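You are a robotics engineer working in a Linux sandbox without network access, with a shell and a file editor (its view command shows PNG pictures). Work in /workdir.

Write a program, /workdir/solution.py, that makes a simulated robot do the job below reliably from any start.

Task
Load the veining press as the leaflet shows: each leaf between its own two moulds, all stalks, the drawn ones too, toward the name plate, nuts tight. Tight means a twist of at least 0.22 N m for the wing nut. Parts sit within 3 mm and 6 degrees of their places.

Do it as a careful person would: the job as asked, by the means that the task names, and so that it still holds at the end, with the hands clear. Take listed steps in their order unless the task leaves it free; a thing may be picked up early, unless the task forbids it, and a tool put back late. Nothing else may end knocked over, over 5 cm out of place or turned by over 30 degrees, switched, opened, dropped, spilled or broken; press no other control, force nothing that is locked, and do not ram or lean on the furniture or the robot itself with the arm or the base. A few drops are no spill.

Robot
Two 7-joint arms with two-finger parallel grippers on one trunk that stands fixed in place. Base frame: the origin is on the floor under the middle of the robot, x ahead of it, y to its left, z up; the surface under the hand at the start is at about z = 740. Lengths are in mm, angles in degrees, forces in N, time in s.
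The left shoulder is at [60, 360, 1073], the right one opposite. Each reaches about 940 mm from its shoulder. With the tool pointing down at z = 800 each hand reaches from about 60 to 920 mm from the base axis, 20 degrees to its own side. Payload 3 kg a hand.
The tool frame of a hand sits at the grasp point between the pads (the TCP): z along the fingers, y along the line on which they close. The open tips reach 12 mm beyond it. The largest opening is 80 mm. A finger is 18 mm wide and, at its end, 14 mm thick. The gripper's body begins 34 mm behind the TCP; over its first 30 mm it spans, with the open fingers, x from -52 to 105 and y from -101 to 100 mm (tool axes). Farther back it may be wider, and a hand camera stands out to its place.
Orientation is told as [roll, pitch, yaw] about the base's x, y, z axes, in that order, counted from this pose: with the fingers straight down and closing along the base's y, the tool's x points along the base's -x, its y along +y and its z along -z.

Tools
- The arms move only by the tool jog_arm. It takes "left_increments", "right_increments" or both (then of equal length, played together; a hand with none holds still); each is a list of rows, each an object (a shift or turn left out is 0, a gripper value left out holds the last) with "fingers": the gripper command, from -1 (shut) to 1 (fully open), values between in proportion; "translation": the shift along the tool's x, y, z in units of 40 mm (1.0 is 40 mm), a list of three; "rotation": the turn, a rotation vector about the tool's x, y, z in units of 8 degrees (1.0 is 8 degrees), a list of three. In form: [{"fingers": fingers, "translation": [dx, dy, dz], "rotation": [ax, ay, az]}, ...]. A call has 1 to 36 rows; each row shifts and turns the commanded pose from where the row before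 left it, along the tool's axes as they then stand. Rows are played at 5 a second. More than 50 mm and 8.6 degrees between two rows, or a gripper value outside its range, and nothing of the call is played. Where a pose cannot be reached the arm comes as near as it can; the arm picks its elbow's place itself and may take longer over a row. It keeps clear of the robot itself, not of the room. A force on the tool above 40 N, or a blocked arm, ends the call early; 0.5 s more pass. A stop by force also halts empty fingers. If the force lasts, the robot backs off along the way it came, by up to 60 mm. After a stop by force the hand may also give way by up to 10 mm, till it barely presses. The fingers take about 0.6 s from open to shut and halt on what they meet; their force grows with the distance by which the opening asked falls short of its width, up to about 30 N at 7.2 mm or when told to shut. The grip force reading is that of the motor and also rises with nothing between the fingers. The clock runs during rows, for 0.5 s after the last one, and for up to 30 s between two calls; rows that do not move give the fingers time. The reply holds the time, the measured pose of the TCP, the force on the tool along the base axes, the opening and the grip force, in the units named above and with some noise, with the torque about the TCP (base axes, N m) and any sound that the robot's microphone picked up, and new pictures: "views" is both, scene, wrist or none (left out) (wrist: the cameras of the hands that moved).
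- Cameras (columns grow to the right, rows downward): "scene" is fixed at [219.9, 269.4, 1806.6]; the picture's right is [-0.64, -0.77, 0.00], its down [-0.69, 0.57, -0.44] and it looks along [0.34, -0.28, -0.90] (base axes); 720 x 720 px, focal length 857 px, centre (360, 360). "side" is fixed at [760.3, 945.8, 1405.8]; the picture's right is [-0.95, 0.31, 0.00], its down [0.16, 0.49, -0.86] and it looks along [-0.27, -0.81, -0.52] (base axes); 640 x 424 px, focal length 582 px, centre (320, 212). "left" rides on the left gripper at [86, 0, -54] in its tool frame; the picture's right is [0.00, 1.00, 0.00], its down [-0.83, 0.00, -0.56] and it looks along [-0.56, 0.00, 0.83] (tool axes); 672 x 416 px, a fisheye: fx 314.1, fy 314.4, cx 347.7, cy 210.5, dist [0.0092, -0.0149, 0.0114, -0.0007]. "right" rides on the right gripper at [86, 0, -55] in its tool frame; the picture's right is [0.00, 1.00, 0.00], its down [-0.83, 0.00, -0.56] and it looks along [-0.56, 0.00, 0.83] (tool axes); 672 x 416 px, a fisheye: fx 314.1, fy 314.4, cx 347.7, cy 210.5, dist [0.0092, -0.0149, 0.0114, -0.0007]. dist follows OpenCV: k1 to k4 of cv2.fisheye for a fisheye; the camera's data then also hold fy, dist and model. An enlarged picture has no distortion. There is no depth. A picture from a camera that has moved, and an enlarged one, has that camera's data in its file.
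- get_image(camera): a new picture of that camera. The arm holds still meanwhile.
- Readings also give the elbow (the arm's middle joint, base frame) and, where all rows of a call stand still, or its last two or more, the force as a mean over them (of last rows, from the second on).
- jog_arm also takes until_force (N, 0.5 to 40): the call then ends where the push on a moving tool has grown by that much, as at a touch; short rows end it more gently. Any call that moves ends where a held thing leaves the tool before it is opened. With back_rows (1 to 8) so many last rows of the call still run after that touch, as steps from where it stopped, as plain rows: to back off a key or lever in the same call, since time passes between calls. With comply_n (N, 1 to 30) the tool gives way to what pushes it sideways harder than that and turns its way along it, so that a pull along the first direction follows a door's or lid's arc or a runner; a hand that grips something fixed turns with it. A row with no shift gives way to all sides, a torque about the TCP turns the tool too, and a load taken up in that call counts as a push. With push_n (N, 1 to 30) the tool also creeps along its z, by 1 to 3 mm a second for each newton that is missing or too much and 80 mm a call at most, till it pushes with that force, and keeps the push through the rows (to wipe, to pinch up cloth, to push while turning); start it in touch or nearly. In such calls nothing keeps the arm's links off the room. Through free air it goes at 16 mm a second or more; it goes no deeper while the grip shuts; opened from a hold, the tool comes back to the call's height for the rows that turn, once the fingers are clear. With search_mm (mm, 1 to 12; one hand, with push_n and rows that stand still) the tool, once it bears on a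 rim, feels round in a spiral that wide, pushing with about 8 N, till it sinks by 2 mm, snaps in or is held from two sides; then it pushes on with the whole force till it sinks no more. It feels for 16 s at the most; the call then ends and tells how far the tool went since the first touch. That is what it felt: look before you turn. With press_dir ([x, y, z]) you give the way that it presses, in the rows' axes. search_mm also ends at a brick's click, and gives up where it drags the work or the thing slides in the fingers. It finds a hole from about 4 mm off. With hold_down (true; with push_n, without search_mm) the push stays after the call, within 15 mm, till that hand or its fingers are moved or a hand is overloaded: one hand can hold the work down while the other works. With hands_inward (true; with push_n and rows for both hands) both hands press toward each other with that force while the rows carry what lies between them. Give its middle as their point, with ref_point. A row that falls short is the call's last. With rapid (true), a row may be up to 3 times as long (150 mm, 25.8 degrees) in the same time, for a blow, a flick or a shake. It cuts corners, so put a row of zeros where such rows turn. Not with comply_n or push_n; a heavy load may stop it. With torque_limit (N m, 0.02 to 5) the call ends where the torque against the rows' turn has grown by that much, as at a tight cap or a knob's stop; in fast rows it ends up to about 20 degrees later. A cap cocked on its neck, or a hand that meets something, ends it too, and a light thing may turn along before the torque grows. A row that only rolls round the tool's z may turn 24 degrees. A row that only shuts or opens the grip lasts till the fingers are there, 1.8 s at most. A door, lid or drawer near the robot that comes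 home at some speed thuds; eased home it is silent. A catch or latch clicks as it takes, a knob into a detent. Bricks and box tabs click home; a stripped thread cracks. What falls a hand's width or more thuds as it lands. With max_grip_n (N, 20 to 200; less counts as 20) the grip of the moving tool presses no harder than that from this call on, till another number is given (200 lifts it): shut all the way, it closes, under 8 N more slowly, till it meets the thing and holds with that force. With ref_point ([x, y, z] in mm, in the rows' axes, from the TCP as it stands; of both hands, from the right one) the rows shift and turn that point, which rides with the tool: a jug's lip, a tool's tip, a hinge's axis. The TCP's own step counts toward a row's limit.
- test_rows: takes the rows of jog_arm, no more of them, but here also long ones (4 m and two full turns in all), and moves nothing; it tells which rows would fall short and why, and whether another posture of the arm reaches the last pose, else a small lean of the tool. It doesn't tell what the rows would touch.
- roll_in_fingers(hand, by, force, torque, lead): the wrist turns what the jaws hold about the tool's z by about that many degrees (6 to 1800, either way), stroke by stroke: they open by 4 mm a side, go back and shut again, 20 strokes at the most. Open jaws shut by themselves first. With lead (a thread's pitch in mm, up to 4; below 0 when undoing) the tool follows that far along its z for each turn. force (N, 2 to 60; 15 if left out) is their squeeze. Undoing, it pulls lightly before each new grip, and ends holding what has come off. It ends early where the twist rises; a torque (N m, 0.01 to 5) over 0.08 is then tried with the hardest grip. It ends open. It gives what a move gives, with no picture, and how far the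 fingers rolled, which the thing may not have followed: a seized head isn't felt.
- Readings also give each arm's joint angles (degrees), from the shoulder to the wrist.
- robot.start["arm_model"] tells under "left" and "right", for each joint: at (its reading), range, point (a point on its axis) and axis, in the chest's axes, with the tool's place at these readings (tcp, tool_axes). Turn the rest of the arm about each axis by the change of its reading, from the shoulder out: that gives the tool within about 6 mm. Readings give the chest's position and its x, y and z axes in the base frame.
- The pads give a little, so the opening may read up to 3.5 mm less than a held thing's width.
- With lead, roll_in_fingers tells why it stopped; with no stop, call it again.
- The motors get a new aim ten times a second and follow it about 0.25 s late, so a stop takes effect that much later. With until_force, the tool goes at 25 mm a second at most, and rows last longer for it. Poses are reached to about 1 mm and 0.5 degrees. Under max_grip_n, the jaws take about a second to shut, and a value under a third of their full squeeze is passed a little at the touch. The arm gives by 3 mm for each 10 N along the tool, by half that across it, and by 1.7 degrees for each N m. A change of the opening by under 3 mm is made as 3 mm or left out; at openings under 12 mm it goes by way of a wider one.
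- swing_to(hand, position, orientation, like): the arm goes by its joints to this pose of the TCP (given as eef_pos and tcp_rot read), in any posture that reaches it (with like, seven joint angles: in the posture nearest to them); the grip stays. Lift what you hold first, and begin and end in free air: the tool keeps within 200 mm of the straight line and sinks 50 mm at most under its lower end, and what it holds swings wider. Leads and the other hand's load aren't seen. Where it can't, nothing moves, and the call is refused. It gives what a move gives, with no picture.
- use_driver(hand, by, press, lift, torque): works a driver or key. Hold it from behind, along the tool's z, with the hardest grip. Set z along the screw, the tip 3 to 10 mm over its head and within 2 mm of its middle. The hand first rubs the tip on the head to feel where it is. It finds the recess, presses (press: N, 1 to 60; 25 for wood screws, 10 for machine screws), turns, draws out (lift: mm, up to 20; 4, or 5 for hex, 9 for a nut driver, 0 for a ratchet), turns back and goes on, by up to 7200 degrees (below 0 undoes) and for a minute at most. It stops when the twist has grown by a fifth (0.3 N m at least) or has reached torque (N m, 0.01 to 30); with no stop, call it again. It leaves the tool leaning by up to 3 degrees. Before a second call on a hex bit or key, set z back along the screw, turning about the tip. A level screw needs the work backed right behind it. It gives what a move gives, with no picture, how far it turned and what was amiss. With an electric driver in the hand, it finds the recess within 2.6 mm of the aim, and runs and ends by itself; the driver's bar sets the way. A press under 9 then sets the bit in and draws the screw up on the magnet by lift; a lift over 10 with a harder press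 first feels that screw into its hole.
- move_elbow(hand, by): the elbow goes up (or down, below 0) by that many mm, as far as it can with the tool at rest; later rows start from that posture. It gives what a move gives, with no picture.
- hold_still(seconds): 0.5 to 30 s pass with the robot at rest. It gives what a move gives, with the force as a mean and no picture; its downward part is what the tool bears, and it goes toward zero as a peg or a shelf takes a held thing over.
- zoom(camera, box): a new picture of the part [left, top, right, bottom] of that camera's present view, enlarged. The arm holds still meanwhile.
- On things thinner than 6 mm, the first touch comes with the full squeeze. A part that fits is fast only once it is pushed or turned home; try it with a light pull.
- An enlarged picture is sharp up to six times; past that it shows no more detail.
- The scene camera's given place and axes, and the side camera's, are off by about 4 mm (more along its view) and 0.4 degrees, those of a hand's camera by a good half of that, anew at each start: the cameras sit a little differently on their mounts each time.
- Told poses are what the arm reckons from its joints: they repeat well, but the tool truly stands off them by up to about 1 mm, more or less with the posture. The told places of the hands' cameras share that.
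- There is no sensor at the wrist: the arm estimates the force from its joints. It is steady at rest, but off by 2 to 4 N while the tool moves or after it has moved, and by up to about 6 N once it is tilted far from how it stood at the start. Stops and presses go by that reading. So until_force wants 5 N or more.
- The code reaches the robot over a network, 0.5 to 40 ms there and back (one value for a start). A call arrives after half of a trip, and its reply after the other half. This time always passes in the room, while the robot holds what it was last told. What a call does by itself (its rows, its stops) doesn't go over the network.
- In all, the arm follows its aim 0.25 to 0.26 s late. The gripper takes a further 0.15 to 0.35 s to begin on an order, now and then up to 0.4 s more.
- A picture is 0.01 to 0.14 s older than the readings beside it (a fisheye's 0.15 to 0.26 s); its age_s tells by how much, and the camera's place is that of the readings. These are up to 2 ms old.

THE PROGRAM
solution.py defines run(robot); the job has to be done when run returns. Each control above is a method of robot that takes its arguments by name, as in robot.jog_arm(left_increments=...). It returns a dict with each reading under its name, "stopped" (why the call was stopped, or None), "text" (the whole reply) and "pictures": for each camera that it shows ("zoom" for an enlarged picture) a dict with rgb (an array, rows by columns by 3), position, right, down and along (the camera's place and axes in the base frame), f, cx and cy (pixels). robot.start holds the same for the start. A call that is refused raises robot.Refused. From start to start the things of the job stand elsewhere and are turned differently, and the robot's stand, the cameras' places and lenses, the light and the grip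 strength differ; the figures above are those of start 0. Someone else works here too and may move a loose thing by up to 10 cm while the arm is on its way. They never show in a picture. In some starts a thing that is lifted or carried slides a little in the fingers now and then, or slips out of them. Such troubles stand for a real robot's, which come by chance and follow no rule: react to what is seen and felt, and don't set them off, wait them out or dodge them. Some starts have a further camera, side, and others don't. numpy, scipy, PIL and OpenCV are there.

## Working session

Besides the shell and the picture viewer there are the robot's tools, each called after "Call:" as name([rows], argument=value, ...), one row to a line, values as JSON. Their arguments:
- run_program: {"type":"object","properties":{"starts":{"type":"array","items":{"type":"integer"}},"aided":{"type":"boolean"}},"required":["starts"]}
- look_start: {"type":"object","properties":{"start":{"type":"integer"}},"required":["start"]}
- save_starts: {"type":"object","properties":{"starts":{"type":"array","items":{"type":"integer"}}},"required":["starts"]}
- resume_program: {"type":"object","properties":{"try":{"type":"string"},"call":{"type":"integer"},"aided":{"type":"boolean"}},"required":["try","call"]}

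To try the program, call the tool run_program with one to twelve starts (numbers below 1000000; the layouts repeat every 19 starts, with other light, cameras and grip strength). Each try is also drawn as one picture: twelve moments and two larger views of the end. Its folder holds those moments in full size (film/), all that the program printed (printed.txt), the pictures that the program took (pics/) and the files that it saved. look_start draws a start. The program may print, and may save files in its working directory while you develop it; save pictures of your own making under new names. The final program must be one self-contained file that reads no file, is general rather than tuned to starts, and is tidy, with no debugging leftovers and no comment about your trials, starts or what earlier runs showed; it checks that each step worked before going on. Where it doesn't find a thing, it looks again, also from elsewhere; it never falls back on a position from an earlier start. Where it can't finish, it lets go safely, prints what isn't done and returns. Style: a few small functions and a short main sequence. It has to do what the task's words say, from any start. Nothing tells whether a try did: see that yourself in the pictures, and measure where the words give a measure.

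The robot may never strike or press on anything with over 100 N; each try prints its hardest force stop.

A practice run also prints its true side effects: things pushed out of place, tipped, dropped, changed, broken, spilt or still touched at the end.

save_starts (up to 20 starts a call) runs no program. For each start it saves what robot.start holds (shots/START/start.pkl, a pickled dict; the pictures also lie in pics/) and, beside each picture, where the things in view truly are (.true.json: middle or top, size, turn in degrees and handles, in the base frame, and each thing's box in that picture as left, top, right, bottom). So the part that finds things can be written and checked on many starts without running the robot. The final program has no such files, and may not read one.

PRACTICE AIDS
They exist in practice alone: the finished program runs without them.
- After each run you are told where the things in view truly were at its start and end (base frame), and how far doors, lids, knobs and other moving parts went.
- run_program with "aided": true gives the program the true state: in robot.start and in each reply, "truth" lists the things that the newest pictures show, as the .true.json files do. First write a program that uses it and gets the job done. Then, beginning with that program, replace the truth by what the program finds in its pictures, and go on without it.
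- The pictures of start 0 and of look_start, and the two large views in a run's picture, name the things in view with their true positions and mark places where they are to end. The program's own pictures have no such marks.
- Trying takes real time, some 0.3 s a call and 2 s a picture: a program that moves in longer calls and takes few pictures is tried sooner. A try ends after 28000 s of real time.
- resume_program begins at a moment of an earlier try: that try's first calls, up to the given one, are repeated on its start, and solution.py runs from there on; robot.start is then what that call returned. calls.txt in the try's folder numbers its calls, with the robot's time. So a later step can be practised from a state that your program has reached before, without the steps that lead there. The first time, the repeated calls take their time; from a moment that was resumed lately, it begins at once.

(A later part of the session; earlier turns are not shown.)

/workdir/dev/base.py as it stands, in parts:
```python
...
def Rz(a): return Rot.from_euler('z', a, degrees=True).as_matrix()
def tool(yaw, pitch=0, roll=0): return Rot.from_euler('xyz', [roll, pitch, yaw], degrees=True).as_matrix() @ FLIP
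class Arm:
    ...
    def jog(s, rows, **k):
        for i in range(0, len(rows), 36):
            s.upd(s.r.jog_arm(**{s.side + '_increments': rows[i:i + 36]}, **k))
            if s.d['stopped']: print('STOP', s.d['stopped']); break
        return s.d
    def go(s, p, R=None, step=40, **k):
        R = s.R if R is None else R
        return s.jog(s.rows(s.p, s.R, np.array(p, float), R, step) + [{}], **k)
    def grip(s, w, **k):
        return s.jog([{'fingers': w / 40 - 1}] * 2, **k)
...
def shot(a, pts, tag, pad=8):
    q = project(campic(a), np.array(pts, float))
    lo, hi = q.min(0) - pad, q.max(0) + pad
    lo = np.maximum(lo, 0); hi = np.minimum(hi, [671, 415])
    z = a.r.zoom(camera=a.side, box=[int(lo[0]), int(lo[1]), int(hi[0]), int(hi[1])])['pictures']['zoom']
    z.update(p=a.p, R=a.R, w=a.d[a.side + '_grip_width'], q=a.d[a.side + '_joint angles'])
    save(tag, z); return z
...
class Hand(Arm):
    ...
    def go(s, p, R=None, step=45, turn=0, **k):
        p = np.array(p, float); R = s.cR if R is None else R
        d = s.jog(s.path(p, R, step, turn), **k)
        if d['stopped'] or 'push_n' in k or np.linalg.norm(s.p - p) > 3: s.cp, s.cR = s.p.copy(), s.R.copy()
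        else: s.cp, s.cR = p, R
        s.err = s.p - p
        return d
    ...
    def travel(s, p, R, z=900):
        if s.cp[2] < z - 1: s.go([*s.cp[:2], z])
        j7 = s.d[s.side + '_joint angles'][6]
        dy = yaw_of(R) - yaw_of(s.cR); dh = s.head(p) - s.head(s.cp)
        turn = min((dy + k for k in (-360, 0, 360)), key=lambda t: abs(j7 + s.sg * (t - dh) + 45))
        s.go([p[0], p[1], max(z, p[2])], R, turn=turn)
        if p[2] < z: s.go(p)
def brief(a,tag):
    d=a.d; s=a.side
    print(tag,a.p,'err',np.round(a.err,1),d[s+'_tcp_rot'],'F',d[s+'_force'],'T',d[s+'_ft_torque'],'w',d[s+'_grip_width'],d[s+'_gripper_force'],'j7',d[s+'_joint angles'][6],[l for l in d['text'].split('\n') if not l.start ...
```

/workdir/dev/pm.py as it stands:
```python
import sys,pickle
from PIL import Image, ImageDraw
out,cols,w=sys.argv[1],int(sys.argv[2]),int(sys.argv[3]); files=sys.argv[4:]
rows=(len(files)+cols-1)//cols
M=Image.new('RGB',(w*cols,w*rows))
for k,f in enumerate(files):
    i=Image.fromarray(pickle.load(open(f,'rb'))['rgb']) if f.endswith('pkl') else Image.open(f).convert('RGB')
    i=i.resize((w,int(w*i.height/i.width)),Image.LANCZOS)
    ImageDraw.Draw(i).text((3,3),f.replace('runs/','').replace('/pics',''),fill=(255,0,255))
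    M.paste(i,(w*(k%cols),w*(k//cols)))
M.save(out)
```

Call:
run_program(starts=[0], aided=true)

```text
start 0: the program ran to its end; ended at 195 s after 120 calls; force stops 0; side effects: none; picture: runs/007_start0/film.png
truly, at the start (base frame, mm): veining press base middle [546.0, 26.0, 789.0], turned 16.0 degrees; blue lower mould middle [617.0, 183.0, 745.0], turned -91.0 degrees; wired rose leaf middle [703.0, -50.0, 755.0], turned -94.0 degrees; blue upper mould middle [718.0, -238.0, 745.0], turned -92.0 degrees; yellow lower mould middle [724.0, 222.0, 745.0], turned 89.0 degrees; wired round leaf middle [713.0, 98.0, 755.0], turned -94.0 degrees; yellow upper mould middle [542.0, -169.0, 745.0], turned -89.0 degrees; red lower mould middle [534.0, 273.0, 745.0], turned -94.0 degrees; wired willow leaf middle [708.0, 24.0, 755.0], turned -94.0 degrees; red upper mould middle [639.0, -199.0, 745.0], turned -94.0 degrees; press bar middle [814.0, -20.0, 746.0], turned -89.0 degrees; washer middle [798.0, 283.0, 757.0], turned -95.0 degrees; washer middle [808.0, -161.0, 757.0], turned -100.0 degrees; wing nut middle [793.0, 222.0, 759.0], turned -95.0 degrees; wing nut middle [798.0, -221.0, 759.0], turned -100.0 degrees; red rose pick middle [727.0, -477.0, 769.0], turned -90.0 degrees
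truly, at the end (base frame, mm): veining press base middle [546.0, 26.0, 789.0], turned 16.0 degrees; blue lower mould middle [546.0, 26.0, 763.0], turned 16.0 degrees; wired rose leaf middle [551.0, 7.0, 766.0], turned 16.0 degrees; blue upper mould middle [546.0, 26.0, 773.0], turned 16.0 degrees; yellow lower mould middle [546.0, 26.0, 783.0], turned 16.0 degrees; wired round leaf middle [551.0, 7.0, 786.0], turned 16.0 degrees; yellow upper mould middle [546.0, 26.0, 793.0], turned 16.0 degrees; red lower mould middle [447.0, 228.0, 745.0], turned -93.0 degrees; wired willow leaf middle [550.0, 5.0, 799.0], turned 15.0 degrees; red upper mould middle [546.0, 26.0, 805.0], turned 16.0 degrees; press bar middle [814.0, -20.0, 746.0], turned -89.0 degrees; washer middle [798.0, 283.0, 757.0], turned -94.0 degrees; washer middle [808.0, -161.0, 757.0], turned -100.0 degrees; wing nut middle [793.0, 222.0, 759.0], turned -95.0 degrees; wing nut middle [798.0, -221.0, 759.0], turned -100.0 degrees; cork block middle [726.0, 23.0, 747.0], turned -94.0 degrees
err [-0.3  0.6  0.2] [0.0, -0.1, 16.2] F [0.7, 0.7, 0.3] T [0.01, 0.05, 0.06] w 0.0 21.7 j7 63.6 []
 down [532.6  22.1 813.5] err [ 0.1 -0.   0.5] [0.0, -0.1, 16.2] F [-1.3, -0.1, 2.0] T [0.08, -0.08, 0.07] w 0.0 21.7 j7 66.7 []
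wired willow leaf [678.1  26.4 762.6] err [-0.1  0.3 -0.3] [0.0, 0.0, 176.2] F [-1.8, 1.1, 1.5] T [-0.1, -0.16, 0.17] w 3.6 30.2 j7 -129.6 []
 down [560.  -22.5 814.8] err [ 0.2 -0.5 -0.2] [0.0, -0.2, -73.7] F [0.4, -0.4, 1.2] T [0.0, -0.01, 0.22] w 3.6 30.4 j7 -14.4 []
[{'name': 'wired willow leaf', 'centre': [550.0, 5.0, 799.0], 'size': [17.0, 84.0, 5.0], 'yaw': 15.0, 'tilt': 0, 'foot_top_z': [796.0, 801.0]}]
red upper mould [ 640.2 -185.6  753. ] err [ 0.4 -0.8 -1. ] [-0.1, 0.2, -93.9] F [-0.1, -0.7, 0.5] T [0.33, 0.03, -0.09] w 55.5 29.7 j7 105.5 []
 hover [533.1  21.8 855.8] err [ 0.6 -0.3 -0.2] [0.0, -0.1, 16.1] F [-0.9, -1.7, -2.0] T [0.29, -0.17, 0.09] w 55.5 30.0 j7 29.5 []
STOP stopped in row 6 (right hand): the force on the tool changed by as much as was asked; the commanded pose now lies on the row's line, as far along as the tool got
 down [533.5  21.8 837.9] err [ 1.  -0.3 14.9] [0.0, 0.3, 16.1] F [-0.4, 0.5, -1.2] T [0.14, -0.26, -0.06] w 55.5 29.7 j7 29.7 ["stopped in row 6 (right hand): the force on the tool changed by as much as was asked; the commanded pose now lies on the row's line, as far along as the tool got"]
touch bar [793.4 -20.1 865.6] err [-1.860e+01 -1.000e-01  1.056e+02] [0.2, -0.4, 2.0] F [-0.3, -0.3, -0.9] T [0.19, 0.06, -0.14] w 49.5 0.0 j7 22.7 []
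press [793.  -20.2 851.9] err [-1.860e+01 -1.000e-01  1.056e+02] [0.2, -0.3, 2.0] F [-0.6, -0.5, -0.3] T [0.13, -0.18, 0.0] w 49.5 0.0 j7 22.7 []
drag [745.7 -19.  817.3] err [  0.7   1.2 -34.6] [0.2, -0.3, 2.0] F [0.5, 1.2, -0.9] T [-0.01, -0.09, -0.05] w 49.5 0.0 j7 24.2 []
[{'name': 'press bar', 'centre': [814.0, -20.0, 746.0], 'size': [138.0, 32.0, 12.0], 'yaw': -89.0, 'tilt': 0, 'foot_top_z': [740.0, 752.0]}, {'name': 'cork block', 'centre': [726.0, 23.0, 747.0], 'size': [215.0, 46.0, 14.0], 'yaw': -94.0, 'tilt': 0, 'foot_top_z': [740.0, 754.0]}]
back [767.8 -19.9 800.2] err [  0.1  -0.9 -17.1] [0.2, -0.3, 2.0] F [-1.0, 0.6, 0.2] T [0.11, -0.37, 0.12] w 49.5 0.1 j7 23.5 []
[{'name': 'press bar', 'centre': [814.0, -20.0, 746.0], 'size': [138.0, 32.0, 12.0], 'yaw': -89.0, 'tilt': 0, 'foot_top_z': [740.0, 752.0]}, {'name': 'cork block', 'centre': [726.0, 23.0, 747.0], 'size': [215.0, 46.0, 14.0], 'yaw': -94.0, 'tilt': 0, 'foot_top_z': [740.0, 754.0]}]
```

```bash
cd /workdir; D=runs/007_start0; cut -c1-150 $D/printed.txt | head -36; python3 dev/pm.py /tmp/a.png 3 500 $D/leaf768.pkl $D/leaf788.pkl $D/leaf808.pkl; grep -n "" $D/calls.txt | tail -14 | tr '\n' ' '
```

```text
blue lower mould [617.2 169.5 753.7] err [0.8 0.3 0.1] [0.1, 0.1, 88.8] F [1.0, 0.9, 0.6] T [-0.26, 0.11, 0.04] w 55.8 29.7 j7 116.7 []
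 hover [559.8  30.2 855.9] err [ 0.3  0.3 -0.1] [-0.1, 0.0, -164.0] F [1.9, -0.1, -2.2] T [0.13, 0.08, 0.01] w 55.8 30.4 j7 -108.4 []
STOP stopped in row 5 (left hand): the force on the tool changed by as much as was asked; the commanded pose now lies on the row's line, as far along 
 down [559.6  30.6 839.5] err [ 0.1  0.7 66.5] [-0.1, 0.0, -164.0] F [-0.5, 1.0, 2.1] T [-0.07, -0.09, 0.08] w 55.8 30.1 j7 -107.4 ["stopped in row 5 
wired rose leaf [673.6 -47.6 763.1] err [0.5 0.3 0.4] [0.1, 0.0, 176.0] F [0.9, 0.4, -0.1] T [-0.01, 0.04, -0.05] w 3.6 30.5 j7 -132.0 []
 down [560.  -21.9 774.3] err [ 0.2  0.1 -0.7] [0.1, 0.0, -73.9] F [-0.8, 1.2, 0.9] T [0.0, -0.06, 0.1] w 3.6 30.2 j7 -20.6 []
[{'name': 'wired rose leaf', 'centre': [551.0, 7.0, 766.0], 'size': [33.0, 84.0, 5.0], 'yaw': 16.0, 'tilt': 0, 'foot_top_z': [763.0, 768.0]}]
blue upper mould [ 718.4 -224.3  753.1] err [-0.1 -0.3 -0.8] [-0.1, 0.1, -92.1] F [-1.7, -0.9, -0.3] T [0.24, -0.26, 0.07] w 55.5 30.0 j7 104.2 []
 hover [532.7  22.3 854.8] err [ 0.2  0.2 -1.2] [-0.1, -0.1, 16.0] F [-0.1, -1.6, -2.7] T [0.39, 0.0, 0.02] w 55.5 29.8 j7 35.7 []
 down [533.1  22.1 782. ] err [ 0.6 -0.  -1. ] [-0.1, -0.1, 16.0] F [-0.9, -1.3, -0.3] T [0.21, -0.24, -0.01] w 55.5 29.5 j7 38.5 []
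yellow lower mould [723.9 209.  753.5] err [ 0.2  1.  -0.6] [0.0, -0.1, 89.0] F [-0.2, 0.9, 0.9] T [0.09, -0.04, 0.02] w 55.8 29.9 j7 109.0 []
 hover [532.4  22.3 855.3] err [-0.1  0.2 -0.7] [-0.1, 0.0, 16.4] F [-1.2, 0.4, -1.0] T [-0.08, -0.18, 0.07] w 55.8 30.3 j7 65.7 []
 down [533.1  22.6 793.3] err [0.6 0.5 0.3] [0.0, 0.0, 16.2] F [0.2, 0.4, 0.3] T [-0.13, -0.03, 0.08] w 55.8 29.9 j7 69.8 []
wired round leaf [683.1 100.8 763.4] err [0.  0.8 0.7] [-0.1, -0.1, 176.1] F [0.3, 2.5, 1.7] T [-0.19, -0.07, 0.16] w 3.6 29.5 j7 -131.9 []
 down [559.9 -21.7 795.1] err [0.1 0.3 0.1] [0.1, 0.0, -74.0] F [-0.4, 0.1, 1.4] T [0.01, -0.08, 0.16] w 3.6 29.8 j7 -12.3 []
[{'name': 'wired round leaf', 'centre': [552.0, 7.0, 786.0], 'size': [44.0, 84.0, 5.0], 'yaw': 16.0, 'tilt': 0, 'foot_top_z': [783.0, 788.0]}]
yellow upper mould [ 542.2 -155.3  752.3] err [ 0.5 -0.6 -1.2] [-0.1, 0.0, -88.9] F [-1.7, 0.1, 0.2] T [-0.02, -0.39, -0.14] w 55.5 30.1 j7 115.5 []
 hover [533.4  21.8 854.6] err [ 0.9 -0.3 -1.4] [0.2, -0.3, 15.9] F [-0.8, -0.1, -1.4] T [0.06, -0.22, -0.02] w 55.5 30.2 j7 30.1 []
 down [533.1  22.6 801.9] err [ 0.6  0.5 -1.1] [0.2, -0.1, 15.9] F [-0.8, -0.9, -1.3] T [0.03, -0.18, -0.04] w 55.5 30.3 j7 31.5 []
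red lower mould [534.1 287.1 753.6] err [-0.9 -0.1 -0.3] [0.1, -0.2, -93.7] F [-1.3, 0.7, 1.2] T [-0.05, -0.21, 0.06] w 0.0 22.0 j7 -61.2 []
 hover [532.2  22.7 856.2] err [-0.3  0.6  0.2] [0.0, -0.1, 16.2] F [0.7, 0.7, 0.3] T [0.01, 0.05, 0.06] w 0.0 21.7 j7 63.6 []
 down [532.6  22.1 813.5] err [ 0.1 -0.   0.5] [0.0, -0.1, 16.2] F [-1.3, -0.1, 2.0] T [0.08, -0.08, 0.07] w 0.0 21.7 j7 66.7 []
wired willow leaf [678.1  26.4 762.6] err [-0.1  0.3 -0.3] [0.0, 0.0, 176.2] F [-1.8, 1.1, 1.5] T [-0.1, -0.16, 0.17] w 3.6 30.2 j7 -129.6 []
 down [560.  -22.5 814.8] err [ 0.2 -0.5 -0.2] [0.0, -0.2, -73.7] F [0.4, -0.4, 1.2] T [0.0, -0.01, 0.22] w 3.6 30.4 j7 -14.4 []
[{'name': 'wired willow leaf', 'centre': [550.0, 5.0, 799.0], 'size': [17.0, 84.0, 5.0], 'yaw': 15.0, 'tilt': 0, 'foot_top_z': [796.0, 801.0]}]
red upper mould [ 640.2 -185.6  753. ] err [ 0.4 -0.8 -1. ] [-0.1, 0.2, -93.9] F [-0.1, -0.7, 0.5] T [0.33, 0.03, -0.09] w 55.5 29.7 j7 105.5 []
 hover [533.1  21.8 855.8] err [ 0.6 -0.3 -0.2] [0.0, -0.1, 16.1] F [-0.9, -1.7, -2.0] T [0.29, -0.17, 0.09] w 55.5 30.0 j7 29.5 []
STOP stopped in row 6 (right hand): the force on the tool changed by as much as was asked; the commanded pose now lies on the row's line, as far along
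 down [533.5  21.8 837.9] err [ 1.  -0.3 14.9] [0.0, 0.3, 16.1] F [-0.4, 0.5, -1.2] T [0.14, -0.26, -0.06] w 55.5 29.7 j7 29.7 ["stopped in row 6 (rig
touch bar [793.4 -20.1 865.6] err [-1.860e+01 -1.000e-01  1.056e+02] [0.2, -0.4, 2.0] F [-0.3, -0.3, -0.9] T [0.19, 0.06, -0.14] w 49.5 0.0 j7 22.7 []
press [793.  -20.2 851.9] err [-1.860e+01 -1.000e-01  1.056e+02] [0.2, -0.3, 2.0] F [-0.6, -0.5, -0.3] T [0.13, -0.18, 0.0] w 49.5 0.0 j7 22.7 []
drag [745.7 -19.  817.3] err [  0.7   1.2 -34.6] [0.2, -0.3, 2.0] F [0.5, 1.2, -0.9] T [-0.01, -0.09, -0.05] w 49.5 0.0 j7 24.2 []
[{'name': 'press bar', 'centre': [814.0, -20.0, 746.0], 'size': [138.0, 32.0, 12.0], 'yaw': -89.0, 'tilt': 0, 'foot_top_z': [740.0, 752.0]}, {'name': 
back [767.8 -19.9 800.2] err [  0.1  -0.9 -17.1] [0.2, -0.3, 2.0] F [-1.0, 0.6, 0.2] T [0.11, -0.37, 0.12] w 49.5 0.1 j7 23.5 []
[{'name': 'press bar', 'centre': [814.0, -20.0, 746.0], 'size': [138.0, 32.0, 12.0], 'yaw': -89.0, 'tilt': 0, 'foot_top_z': [740.0, 752.0]}, {'name': 
107:107 178.8 s jog_arm 108:108 180.6 s jog_arm 109:109 181.7 s jog_arm 110:110 182.6 s jog_arm 111:111 185.0 s jog_arm 112:112 186.0 s jog_arm 113:113 187.5 s jog_arm 114:114 188.9 s jog_arm 115:115 190.2 s jog_arm 116:116 192.7 s jog_arm 117:117 192.7 s get_image 118:118 194.2 s jog_arm 119:119 195.2 s jog_arm 120:120 195.2 s get_image 
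```

View /tmp/a.png

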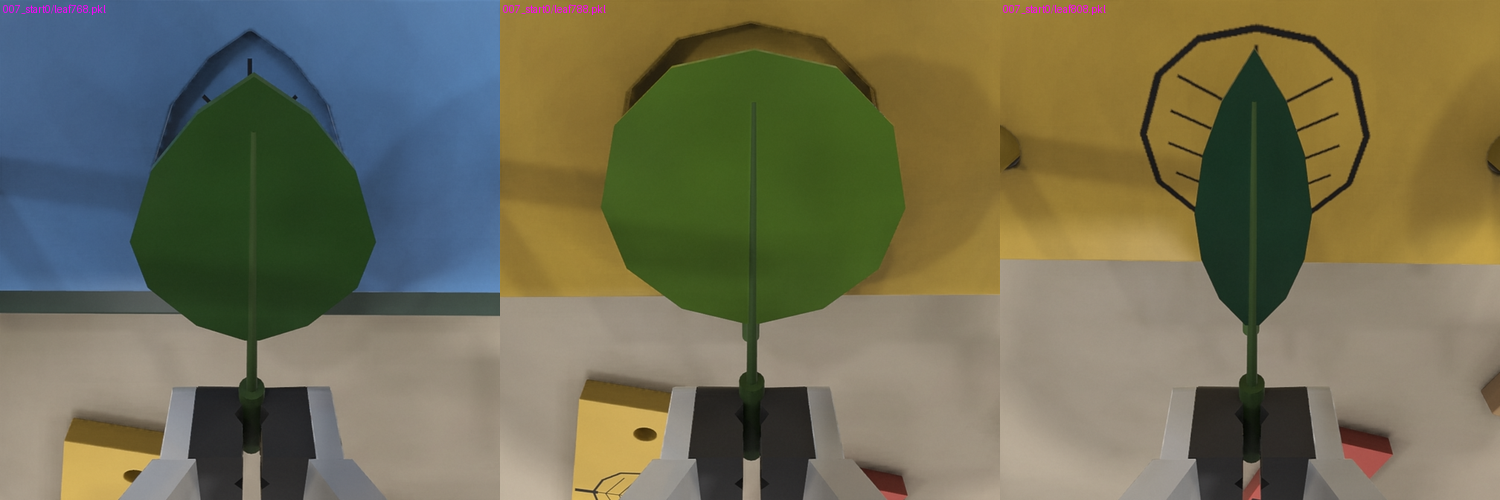

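```bash
cd /workdir; cat dev/base.py > solution.py; cat >> solution.py <<'E'
def run(robot):
    L, R = Hand(robot,'left'), Hand(robot,'right')
    T={t['name']:t for t in robot.start['truth']}
    B=np.array([546.0,26.0,0]); by=16.07
    home={L:[430,450,1000],R:[430,-400,1000]}
    def now(a,name): return [t for t in robot.get_image(camera=a.side)['truth'] if name in t['name']]
    def insert(a,p,Rt,z):
        a.travel([*p[:2],858],Rt); a.go([*p[:2],854],step=5); brief(a,' hover')
        d=a.go([*(p[:2]-a.err[:2]),z],step=5,until_force=8); brief(a,' down')
        if d['stopped'] and a.p[2]>z+3:
            t0=d['time']; a.jog([{}]*3,push_n=8,search_mm=2); a.cp,a.cR=a.p.copy(),a.R.copy(); brief(a,' search %.1f'%(a.d['time']-t0))
    def put(a,name,level,flip,off=14,h=10):
        t=T[name]
        for k in range(2):
            c=np.array(t['centre']); Rt=tool(t['yaw']+flip); p=c+Rt[:,0]*off
            a.travel([*p[:2],820],Rt)
            t2=now(a,name)[0]
            if t2==t: break
            print('moved',name); t=t2
        a.grip(72); a.go([*p[:2],754],step=15); a.grip(0)
        Rt=tool(by+flip); p=B+Rt[:,0]*off
        insert(a,p,Rt,level+14.5)
        a.grip(66); a.go([*p[:2],900])
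    def leaf(a,name,level):
        t=T[name]; c=np.array(t['centre'])+Rz(t['yaw'])@[0,-30,0]
        Rt=tool(t['yaw']-90)
        a.travel([*c[:2],790],Rt); a.grip(25); a.go([*c[:2],754.7+8],step=15); a.grip(0)
        Rt=tool(by-90); p=B+Rz(by)@[0,-50,0]
        a.travel([*p[:2],level+8+15],Rt)
        a.go([*p[:2],level+8-1],step=5)
        a.grip(20); a.go([*p[:2],900]); 
    put(L,'blue lower mould',758,180); leaf(L,'wired rose leaf',768); L.travel(home[L],tool(0))
    put(R,'blue upper mould',768,0); R.travel(home[R],tool(0))
    put(L,'yellow lower mould',778,0); leaf(L,'wired round leaf',788); L.travel(home[L],tool(0))
    put(R,'yellow upper mould',788,0); R.travel(home[R],tool(0))
    put(L,'red lower mould',798,0); leaf(L,'wired willow leaf',808); L.travel(home[L],tool(0))
    put(R,'red upper mould',808,0)
    a=R; c=np.array(T['press bar']['centre']); Rt=tool(1,-15)
    a.travel([c[0]-6,c[1],775],Rt); a.grip(50)
    a.go([c[0]-6,c[1],760],step=5,until_force=5); brief(a,'touch bar')
    a.jog([{}]*4,push_n=8,press_dir=list(a.R.T@[0,0,-1])); a.cp=a.p.copy(); brief(a,'press')
    a.go(a.cp+[-48,0,0],step=5,push_n=8,press_dir=list(a.R.T@[0,0,-1])); brief(a,'drag')
    print(now(a,'bar'),now(a,'cork'))
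    a.go(a.cp+[15,0,0],step=5,push_n=8,press_dir=list(a.R.T@[0,0,-1])); brief(a,'back')
    a.go(a.cp+[-10,0,60])
    t=now(a,'bar')[0]; print(t)
    c=np.array(t['centre']); Rt=Rot.from_euler('y',-5,degrees=True).as_matrix()@tool(t['yaw']+180)
    p=np.array([c[0],c[1],744.5])-Rt[:,2]*12
    a.travel(p+[-20,0,60],Rt,z=880); a.grip(42); a.go(p+[0,0,10]); a.go(p,step=5,until_force=6); brief(a,'at bar')
    a.grip(0); brief(a,'grip'); a.go(p+[-10,0,40]); a.go(p+[-30,0,120]); a.jog([{}]*4); brief(a,'lift')
    Rt=tool(by); a.travel([*B[:2],870],Rt)
    shot(a,[a.p+a.R@np.array(x) for x in ([72,-18,2],[72,18,2],[-72,-18,2],[-72,18,2])],'barheld')
    print(now(a,'bar'))
E
```

```text
(no output)
```

Call:
run_program(starts=[0], aided=true)

```text
start 0: the program ran to its end; ended at 245 s after 146 calls; force stops 0; side effects: none; picture: runs/008_start0/film.png
truly, at the start (base frame, mm): veining press base middle [546.0, 26.0, 789.0], turned 16.0 degrees; blue lower mould middle [617.0, 183.0, 745.0], turned -91.0 degrees; wired rose leaf middle [703.0, -50.0, 755.0], turned -94.0 degrees; blue upper mould middle [718.0, -238.0, 745.0], turned -92.0 degrees; yellow lower mould middle [724.0, 222.0, 745.0], turned 89.0 degrees; wired round leaf middle [713.0, 98.0, 755.0], turned -94.0 degrees; yellow upper mould middle [542.0, -169.0, 745.0], turned -89.0 degrees; red lower mould middle [534.0, 273.0, 745.0], turned -94.0 degrees; wired willow leaf middle [708.0, 24.0, 755.0], turned -94.0 degrees; red upper mould middle [639.0, -199.0, 745.0], turned -94.0 degrees; press bar middle [814.0, -20.0, 746.0], turned -89.0 degrees; washer middle [798.0, 283.0, 757.0], turned -95.0 degrees; washer middle [808.0, -161.0, 757.0], turned -100.0 degrees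; wing nut middle [793.0, 222.0, 759.0], turned -95.0 degrees; wing nut middle [798.0, -221.0, 759.0], turned -100.0 degrees; red rose pick middle [727.0, -477.0, 769.0], turned -90.0 degrees
truly, at the end (base frame, mm): veining press base middle [546.0, 26.0, 789.0], turned 16.0 degrees; blue lower mould middle [546.0, 26.0, 763.0], turned 16.0 degrees; wired rose leaf middle [552.0, 7.0, 766.0], turned 16.0 degrees; blue upper mould middle [546.0, 26.0, 773.0], turned 15.0 degrees; yellow lower mould middle [547.0, 26.0, 783.0], turned 16.0 degrees; wired round leaf middle [552.0, 8.0, 786.0], turned 16.0 degrees; yellow upper mould middle [546.0, 26.0, 793.0], turned 16.0 degrees; red lower mould middle [547.0, 26.0, 803.0], turned 16.0 degrees; wired willow leaf middle [551.0, 7.0, 806.0], turned 16.0 degrees; red upper mould middle [546.0, 26.0, 813.0], turned 17.0 degrees; press bar middle [802.0, -23.0, 746.0], turned -104.0 degrees; washer middle [792.0, 283.0, 757.0], turned -95.0 degrees; washer middle [808.0, -161.0, 757.0], turned -100.0 degrees; wing nut middle [785.0, 222.0, 759.0], turned -95.0 degrees; wing nut middle [798.0, -221.0, 759.0], turned -100.0 degrees; cork block middle [726.0, 23.0, 747.0], turned -94.0 degrees
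hand): it sank and bears again, or is held from two sides; the commanded pose is now the measured one']
 hover [530.7  22.3 853.9] err [-1.8  0.2 -0.1] [0.2, -0.2, 15.8] F [-0.8, -0.2, -1.0] T [0.16, -0.33, 0.14] w 55.5 29.7 j7 29.5 []
 down [532.1  21.9 821.9] err [-2.3 -0.  -0.6] [0.2, -0.1, 16.2] F [-1.2, 1.6, -1.1] T [0.14, -0.13, -0.13] w 55.5 30.4 j7 29.7 []
STOP stopped in row 3 (right hand): the force on the tool changed by as much as was asked; the commanded pose now lies on the row's line, as far along as the tool got
touch bar [805.5 -19.7 766.3] err [-2.5  0.3  6.3] [0.2, -15.0, 0.9] F [-0.1, -0.2, 0.6] T [0.36, -0.2, -0.09] w 49.5 0.2 j7 31.5 ["stopped in row 3 (right hand): the force on the tool changed by as much as was asked; the commanded pose now lies on the row's line, as far along as the tool got"]
press [806.4 -20.1 765.9] err [-2.5  0.3  6.3] [0.0, -15.1, 0.9] F [-4.0, -2.2, 9.2] T [0.22, -0.11, -0.18] w 49.8 0.3 j7 31.6 []
drag [760.7 -20.1 763.7] err [ 2.3  0.  -2.2] [-0.1, -15.5, 1.2] F [3.7, -0.2, 6.5] T [-0.06, -0.17, 0.08] w 49.5 0.0 j7 35.6 []
[{'name': 'press bar', 'centre': [791.0, -24.0, 746.0], 'size': [138.0, 32.0, 12.0], 'yaw': -106.0, 'tilt': 0, 'foot_top_z': [740.0, 752.0]}] [{'name': 'cork block', 'centre': [726.0, 23.0, 747.0], 'size': [215.0, 46.0, 14.0], 'yaw': -94.0, 'tilt': 0, 'foot_top_z': [740.0, 754.0]}]
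back [772.9 -19.4 763.3] err [-2.8  0.7 -0.4] [-0.6, -15.1, 1.0] F [-6.5, -1.8, 9.2] T [-0.3, -0.32, -0.22] w 49.8 0.3 j7 34.8 []
{'name': 'press bar', 'centre': [802.0, -23.0, 746.0], 'size': [138.0, 32.0, 12.0], 'yaw': -104.0, 'tilt': 0, 'foot_top_z': [740.0, 752.0]}
STOP stopped in row 2 (right hand): the force on the tool changed by as much as was asked; the commanded pose now lies on the row's line, as far along as the tool got
at bar [802.5 -22.4 765.3] err [1.5 0.6 8.8] [-5.1, -1.2, 76.2] F [1.3, 0.6, -0.8] T [-0.01, -0.03, -0.15] w 41.7 0.0 j7 -47.2 ["stopped in row 2 (right hand): the force on the tool changed by as much as was asked; the commanded pose now lies on the row's line, as far along as the tool got"]
grip [802.  -23.  766.4] err [1.5 0.6 8.8] [-4.8, -1.4, 76.1] F [-0.3, -0.3, -1.0] T [0.02, -0.14, -0.2] w 0.0 23.3 j7 -46.9 []
lift [770.3 -23.6 877.6] err [-0.7 -0.6  1.6] [-4.8, -1.0, 76.1] F [0.5, 0.2, -0.1] T [0.04, 0.0, -0.13] w 0.0 23.3 j7 -42.3 []
[{'name': 'press bar', 'centre': [802.0, -23.0, 746.0], 'size': [138.0, 32.0, 12.0], 'yaw': -104.0, 'tilt': 0, 'foot_top_z': [740.0, 752.0]}]
```

```bash
cd /workdir; D=runs/008_start0; cut -c1-230 $D/printed.txt | head -22; tail -1 $D/calls.txt
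```

```text
 hover [560.2  30.4 854.4] err [0.7 0.5 0.4] [0.0, 0.2, -163.6] F [-0.9, 0.0, -0.7] T [-0.15, -0.14, 0.1] w 55.8 29.8 j7 -109.9 []
STOP stopped in row 2 (left hand): the force on the tool changed by as much as was asked; the commanded pose now lies on the row's line, as far along as the tool got
 down [559.6  30.2 852. ] err [ 0.9  0.8 79.5] [0.0, 0.2, -163.6] F [-0.1, 1.0, -0.1] T [-0.05, -0.12, 0.02] w 55.8 30.1 j7 -109.6 ["stopped in row 2 (left hand): the force on the tool changed by as much as was asked; the commande
 search 12.1 [558.5  30.1 772.6] err [ 0.9  0.8 79.5] [-0.1, -0.1, -163.7] F [-0.2, 2.2, 0.7] T [-0.28, -0.16, 0.07] w 55.8 30.2 j7 -105.5 ['the left tool went since the first touch: [-1.0, -0.4, -67.7]']
 hover [533.   22.1 853.3] err [ 0.5 -0.  -0.7] [0.1, 0.0, 15.8] F [-1.6, -0.5, -1.8] T [0.15, -0.31, -0.07] w 55.5 30.2 j7 35.8 []
STOP stopped in row 5 (right hand): the force on the tool changed by as much as was asked; the commanded pose now lies on the row's line, as far along as the tool got
 down [533.1  22.3 839.5] err [ 1.   0.2 57. ] [0.0, 0.0, 15.8] F [-1.8, -1.4, 2.9] T [0.2, -0.04, -0.12] w 55.5 29.7 j7 36.3 ["stopped in row 5 (right hand): the force on the tool changed by as much as was asked; the commanded po
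STOP stopped in row 3 (right hand): it sank and bears again, or is held from two sides; the commanded pose is now the measured one
 search 5.1 [531.5  22.1 823.1] err [ 1.   0.2 57. ] [0.1, -3.0, 15.7] F [-0.1, -2.2, 1.7] T [0.36, -0.13, -0.25] w 55.5 29.5 j7 39.2 ['the right tool went since the first touch: [-1.5, -0.3, -16.3]', 'stopped in row 3 (right hand
 hover [533.4  21.2 857.1] err [ 0.9 -0.9  3.1] [-0.2, -0.1, 16.4] F [-1.4, 2.4, 5.6] T [-0.1, -0.1, 0.02] w 55.8 30.3 j7 66.2 []
STOP stopped in row 2 (left hand): the force on the tool changed by as much as was asked; the commanded pose now lies on the row's line, as far along as the tool got
 down [533.8  20.8 857.1] err [ 2.1 -2.2 64.6] [-0.2, 0.0, 16.3] F [-1.7, -0.5, 0.9] T [-0.01, -0.24, 0.0] w 55.8 30.4 j7 66.1 ["stopped in row 2 (left hand): the force on the tool changed by as much as was asked; the commanded po
STOP stopped in row 3 (left hand): it sank and bears again, or is held from two sides; the commanded pose is now the measured one
 search 6.6 [531.7  22.  796.4] err [ 2.1 -2.2 64.6] [-1.4, -0.1, 15.7] F [0.5, 1.7, 1.7] T [-0.18, 0.07, 0.11] w 55.8 30.1 j7 68.4 ['the left tool went since the first touch: [-2.1, 1.1, -60.5]', 'stopped in row 3 (left hand): it
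 hover [532.7  21.4 854.3] err [ 0.2 -0.7  0.3] [-0.3, 0.2, 16.4] F [-0.8, 0.7, -0.3] T [0.11, -0.21, -0.12] w 55.5 30.0 j7 28.0 []
 down [532.2  22.5 802.2] err [-0.2 -0.3 -0.3] [-0.3, 0.2, 16.4] F [-2.1, -0.3, -0.1] T [0.11, -0.3, 0.13] w 55.5 29.1 j7 29.2 []
 hover [532.5  21.7 853.4] err [-0.  -0.4 -0.6] [-0.3, 0.2, 15.7] F [-2.2, 1.3, -1.0] T [-0.1, -0.2, 0.14] w 55.8 29.9 j7 63.2 []
STOP stopped in row 5 (left hand): the force on the tool changed by as much as was asked; the commanded pose now lies on the row's line, as far along as the tool got
 down [533.   21.6 839.1] err [ 0.4 -0.9 26.6] [-0.3, 0.2, 15.7] F [0.8, 2.3, 1.3] T [-0.15, 0.04, 0.16] w 55.8 30.0 j7 63.8 ["stopped in row 5 (left hand): the force on the tool changed by as much as was asked; the commanded pose
STOP stopped in row 3 (left hand): it sank and bears again, or is held from two sides; the commanded pose is now the measured one
 search 5.2 [534.3  22.6 811.3] err [ 0.4 -0.9 26.6] [0.4, 0.1, 15.9] F [0.3, 0.8, 1.8] T [0.03, -0.01, 0.03] w 55.8 29.5 j7 65.4 ['the left tool went since the first touch: [1.5, 1.1, -27.9]', 'stopped in row 3 (left hand): it sa
 hover [530.7  22.3 853.9] err [-1.8  0.2 -0.1] [0.2, -0.2, 15.8] F [-0.8, -0.2, -1.0] T [0.16, -0.33, 0.14] w 55.5 29.7 j7 29.5 []
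146 244.9 s get_image
```

```bash
cd /workdir; ls; ls dev runs; cat dev/base.py
```

```text
dev
pics
runs
shots
solution.py
start0
t1.py
t2.py
dev:
base.py
c1.py
c2.py
c3.py
cals.pkl
core.py
g1.py
mont.py
pm.py

runs:
002_start0
003_start0
003_start1
003_start17
003_start3
003_start7
003_start9
004_start0
005_start0
005_start11
005_start5
006_start0
007_start0
008_start0
import numpy as np, cv2, pickle, json
from scipy.spatial.transform import Rotation as Rot
FLIP = np.diag([-1.0, 1.0, -1.0])
def Rz(a): return Rot.from_euler('z', a, degrees=True).as_matrix()
def tool(yaw, pitch=0, roll=0): return Rot.from_euler('xyz', [roll, pitch, yaw], degrees=True).as_matrix() @ FLIP
class Arm:
    def __init__(s, robot, side):
        s.r, s.side = robot, side
        s.upd(robot.start)
    def upd(s, d):
        s.d = d
        s.p = np.array(d[s.side + '_eef_pos'], float)
        s.R = Rot.from_euler('xyz', d[s.side + '_tcp_rot'], degrees=True).as_matrix() @ FLIP
        return d
    def rows(s, p0, R0, p, R, step=40, ang=8):
        rv = Rot.from_matrix(R0.T @ R).as_rotvec()
        n = max(1, int(np.ceil(max(np.linalg.norm(p - p0) / step, np.degrees(np.linalg.norm(rv)) / ang))))
        out = []
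        for i in range(n):
            Ri = R0 @ Rot.from_rotvec(rv * i / n).as_matrix()
            out.append({'translation': list(Ri.T @ (p - p0) / n / 40), 'rotation': list(np.degrees(rv) / n / 8)})
        return out
    def jog(s, rows, **k):
        for i in range(0, len(rows), 36):
            s.upd(s.r.jog_arm(**{s.side + '_increments': rows[i:i + 36]}, **k))
            if s.d['stopped']: print('STOP', s.d['stopped']); break
        return s.d
    def go(s, p, R=None, step=40, **k):
        R = s.R if R is None else R
        return s.jog(s.rows(s.p, s.R, np.array(p, float), R, step) + [{}], **k)
    def grip(s, w, **k):
        return s.jog([{'fingers': w / 40 - 1}] * 2, **k)
def truth(d, name):
    return [t for t in d['truth'] if name in t['name']]
def save(name, pic):
    pickle.dump(pic, open(name + '.pkl', 'wb'))
def project(pic, P):
    v = np.atleast_2d(P) - pic['position']
    x, y, z = v @ pic['right'], v @ pic['down'], v @ pic['along']
    if pic.get('model') == 'fisheye':
        r = np.hypot(x, y) + 1e-9; t = np.arctan2(r, z); k = pic['dist']
        td = t * (1 + k[0]*t**2 + k[1]*t**4 + k[2]*t**6 + k[3]*t**8)
        return np.stack([pic['cx'] + pic['f'] * td * x / r, pic['cy'] + pic['fy'] * td * y / r], -1)
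    return np.stack([pic['cx'] + pic['f'] * x / z, pic['cy'] + pic['f'] * y / z], -1)
def campic(a):
    p0 = a.r.start['pictures'][a.side]
    R0 = Rot.from_euler('xyz', a.r.start[a.side + '_tcp_rot'], degrees=True).as_matrix() @ FLIP
    c = dict(p0); c['position'] = a.p + a.R @ R0.T @ (p0['position'] - np.array(a.r.start[a.side + '_eef_pos']))
    for k in ('right', 'down', 'along'): c[k] = a.R @ R0.T @ p0[k]
    return c
def zoom_at(a, P, half=56):
    u, v = project(campic(a), np.array(P, float))[0]
    u = np.clip(u, half, 672 - half); v = np.clip(v, half, 416 - half)
    return a.r.zoom(camera=a.side, box=[int(u - half), int(v - half), int(u + half), int(v + half)])['pictures']['zoom']
def shot(a, pts, tag, pad=8):
    q = project(campic(a), np.array(pts, float))
    lo, hi = q.min(0) - pad, q.max(0) + pad
    lo = np.maximum(lo, 0); hi = np.minimum(hi, [671, 415])
    z = a.r.zoom(camera=a.side, box=[int(lo[0]), int(lo[1]), int(hi[0]), int(hi[1])])['pictures']['zoom']
    z.update(p=a.p, R=a.R, w=a.d[a.side + '_grip_width'], q=a.d[a.side + '_joint angles'])
    save(tag, z); return z
def corners(t, dz=0):
    c, s = np.array(t['centre']), np.array(t['size']) / 2
    return [c + Rz(t['yaw']) @ (s * [i, j, k]) for i in (-1, 1) for j in (-1, 1) for k in (-1, 1)]
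def yaw_of(R): 
    y=R[:,1]; return np.degrees(np.arctan2(-y[0],y[1]))
class Hand(Arm):
    def __init__(s, robot, side):
        super().__init__(robot, side); s.cp, s.cR = s.p.copy(), s.R.copy(); s.sg = 1 if side == 'left' else -1
    def path(s, p, R, step, turn=0):
        rest = Rot.from_matrix(s.cR.T @ Rz(-turn) @ R).as_rotvec()
        n = int(max(1, np.ceil(np.linalg.norm(p - s.cp) / step), np.ceil((abs(turn) + np.degrees(np.linalg.norm(rest))) / 8.3)))
        Rs = [Rz(turn * i / n) @ s.cR @ Rot.from_rotvec(rest * i / n).as_matrix() for i in range(n + 1)]
        return [{'translation': list(a.T @ (p - s.cp) / n / 40), 'rotation': list(Rot.from_matrix(a.T @ b).as_rotvec(degrees=True) / 8)} for a, b in zip(Rs, Rs[1:])]
    def go(s, p, R=None, step=45, turn=0, **k):
        p = np.array(p, float); R = s.cR if R is None else R
        d = s.jog(s.path(p, R, step, turn), **k)
        if d['stopped'] or 'push_n' in k or np.linalg.norm(s.p - p) > 3: s.cp, s.cR = s.p.copy(), s.R.copy()
        else: s.cp, s.cR = p, R
        s.err = s.p - p
        return d
    def head(s, p): return np.degrees(np.arctan2(p[1] - 360 * s.sg, p[0] - 60))
    def travel(s, p, R, z=900):
        if s.cp[2] < z - 1: s.go([*s.cp[:2], z])
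        j7 = s.d[s.side + '_joint angles'][6]
        dy = yaw_of(R) - yaw_of(s.cR); dh = s.head(p) - s.head(s.cp)
        turn = min((dy + k for k in (-360, 0, 360)), key=lambda t: abs(j7 + s.sg * (t - dh) + 45))
        s.go([p[0], p[1], max(z, p[2])], R, turn=turn)
        if p[2] < z: s.go(p)
def brief(a,tag):
    d=a.d; s=a.side
    print(tag,a.p,'err',np.round(a.err,1),d[s+'_tcp_rot'],'F',d[s+'_force'],'T',d[s+'_ft_torque'],'w',d[s+'_grip_width'],d[s+'_gripper_force'],'j7',d[s+'_joint angles'][6],[l for l in d['text'].split('\n') if not l.startswith(('left','right','chest','time'))])
```

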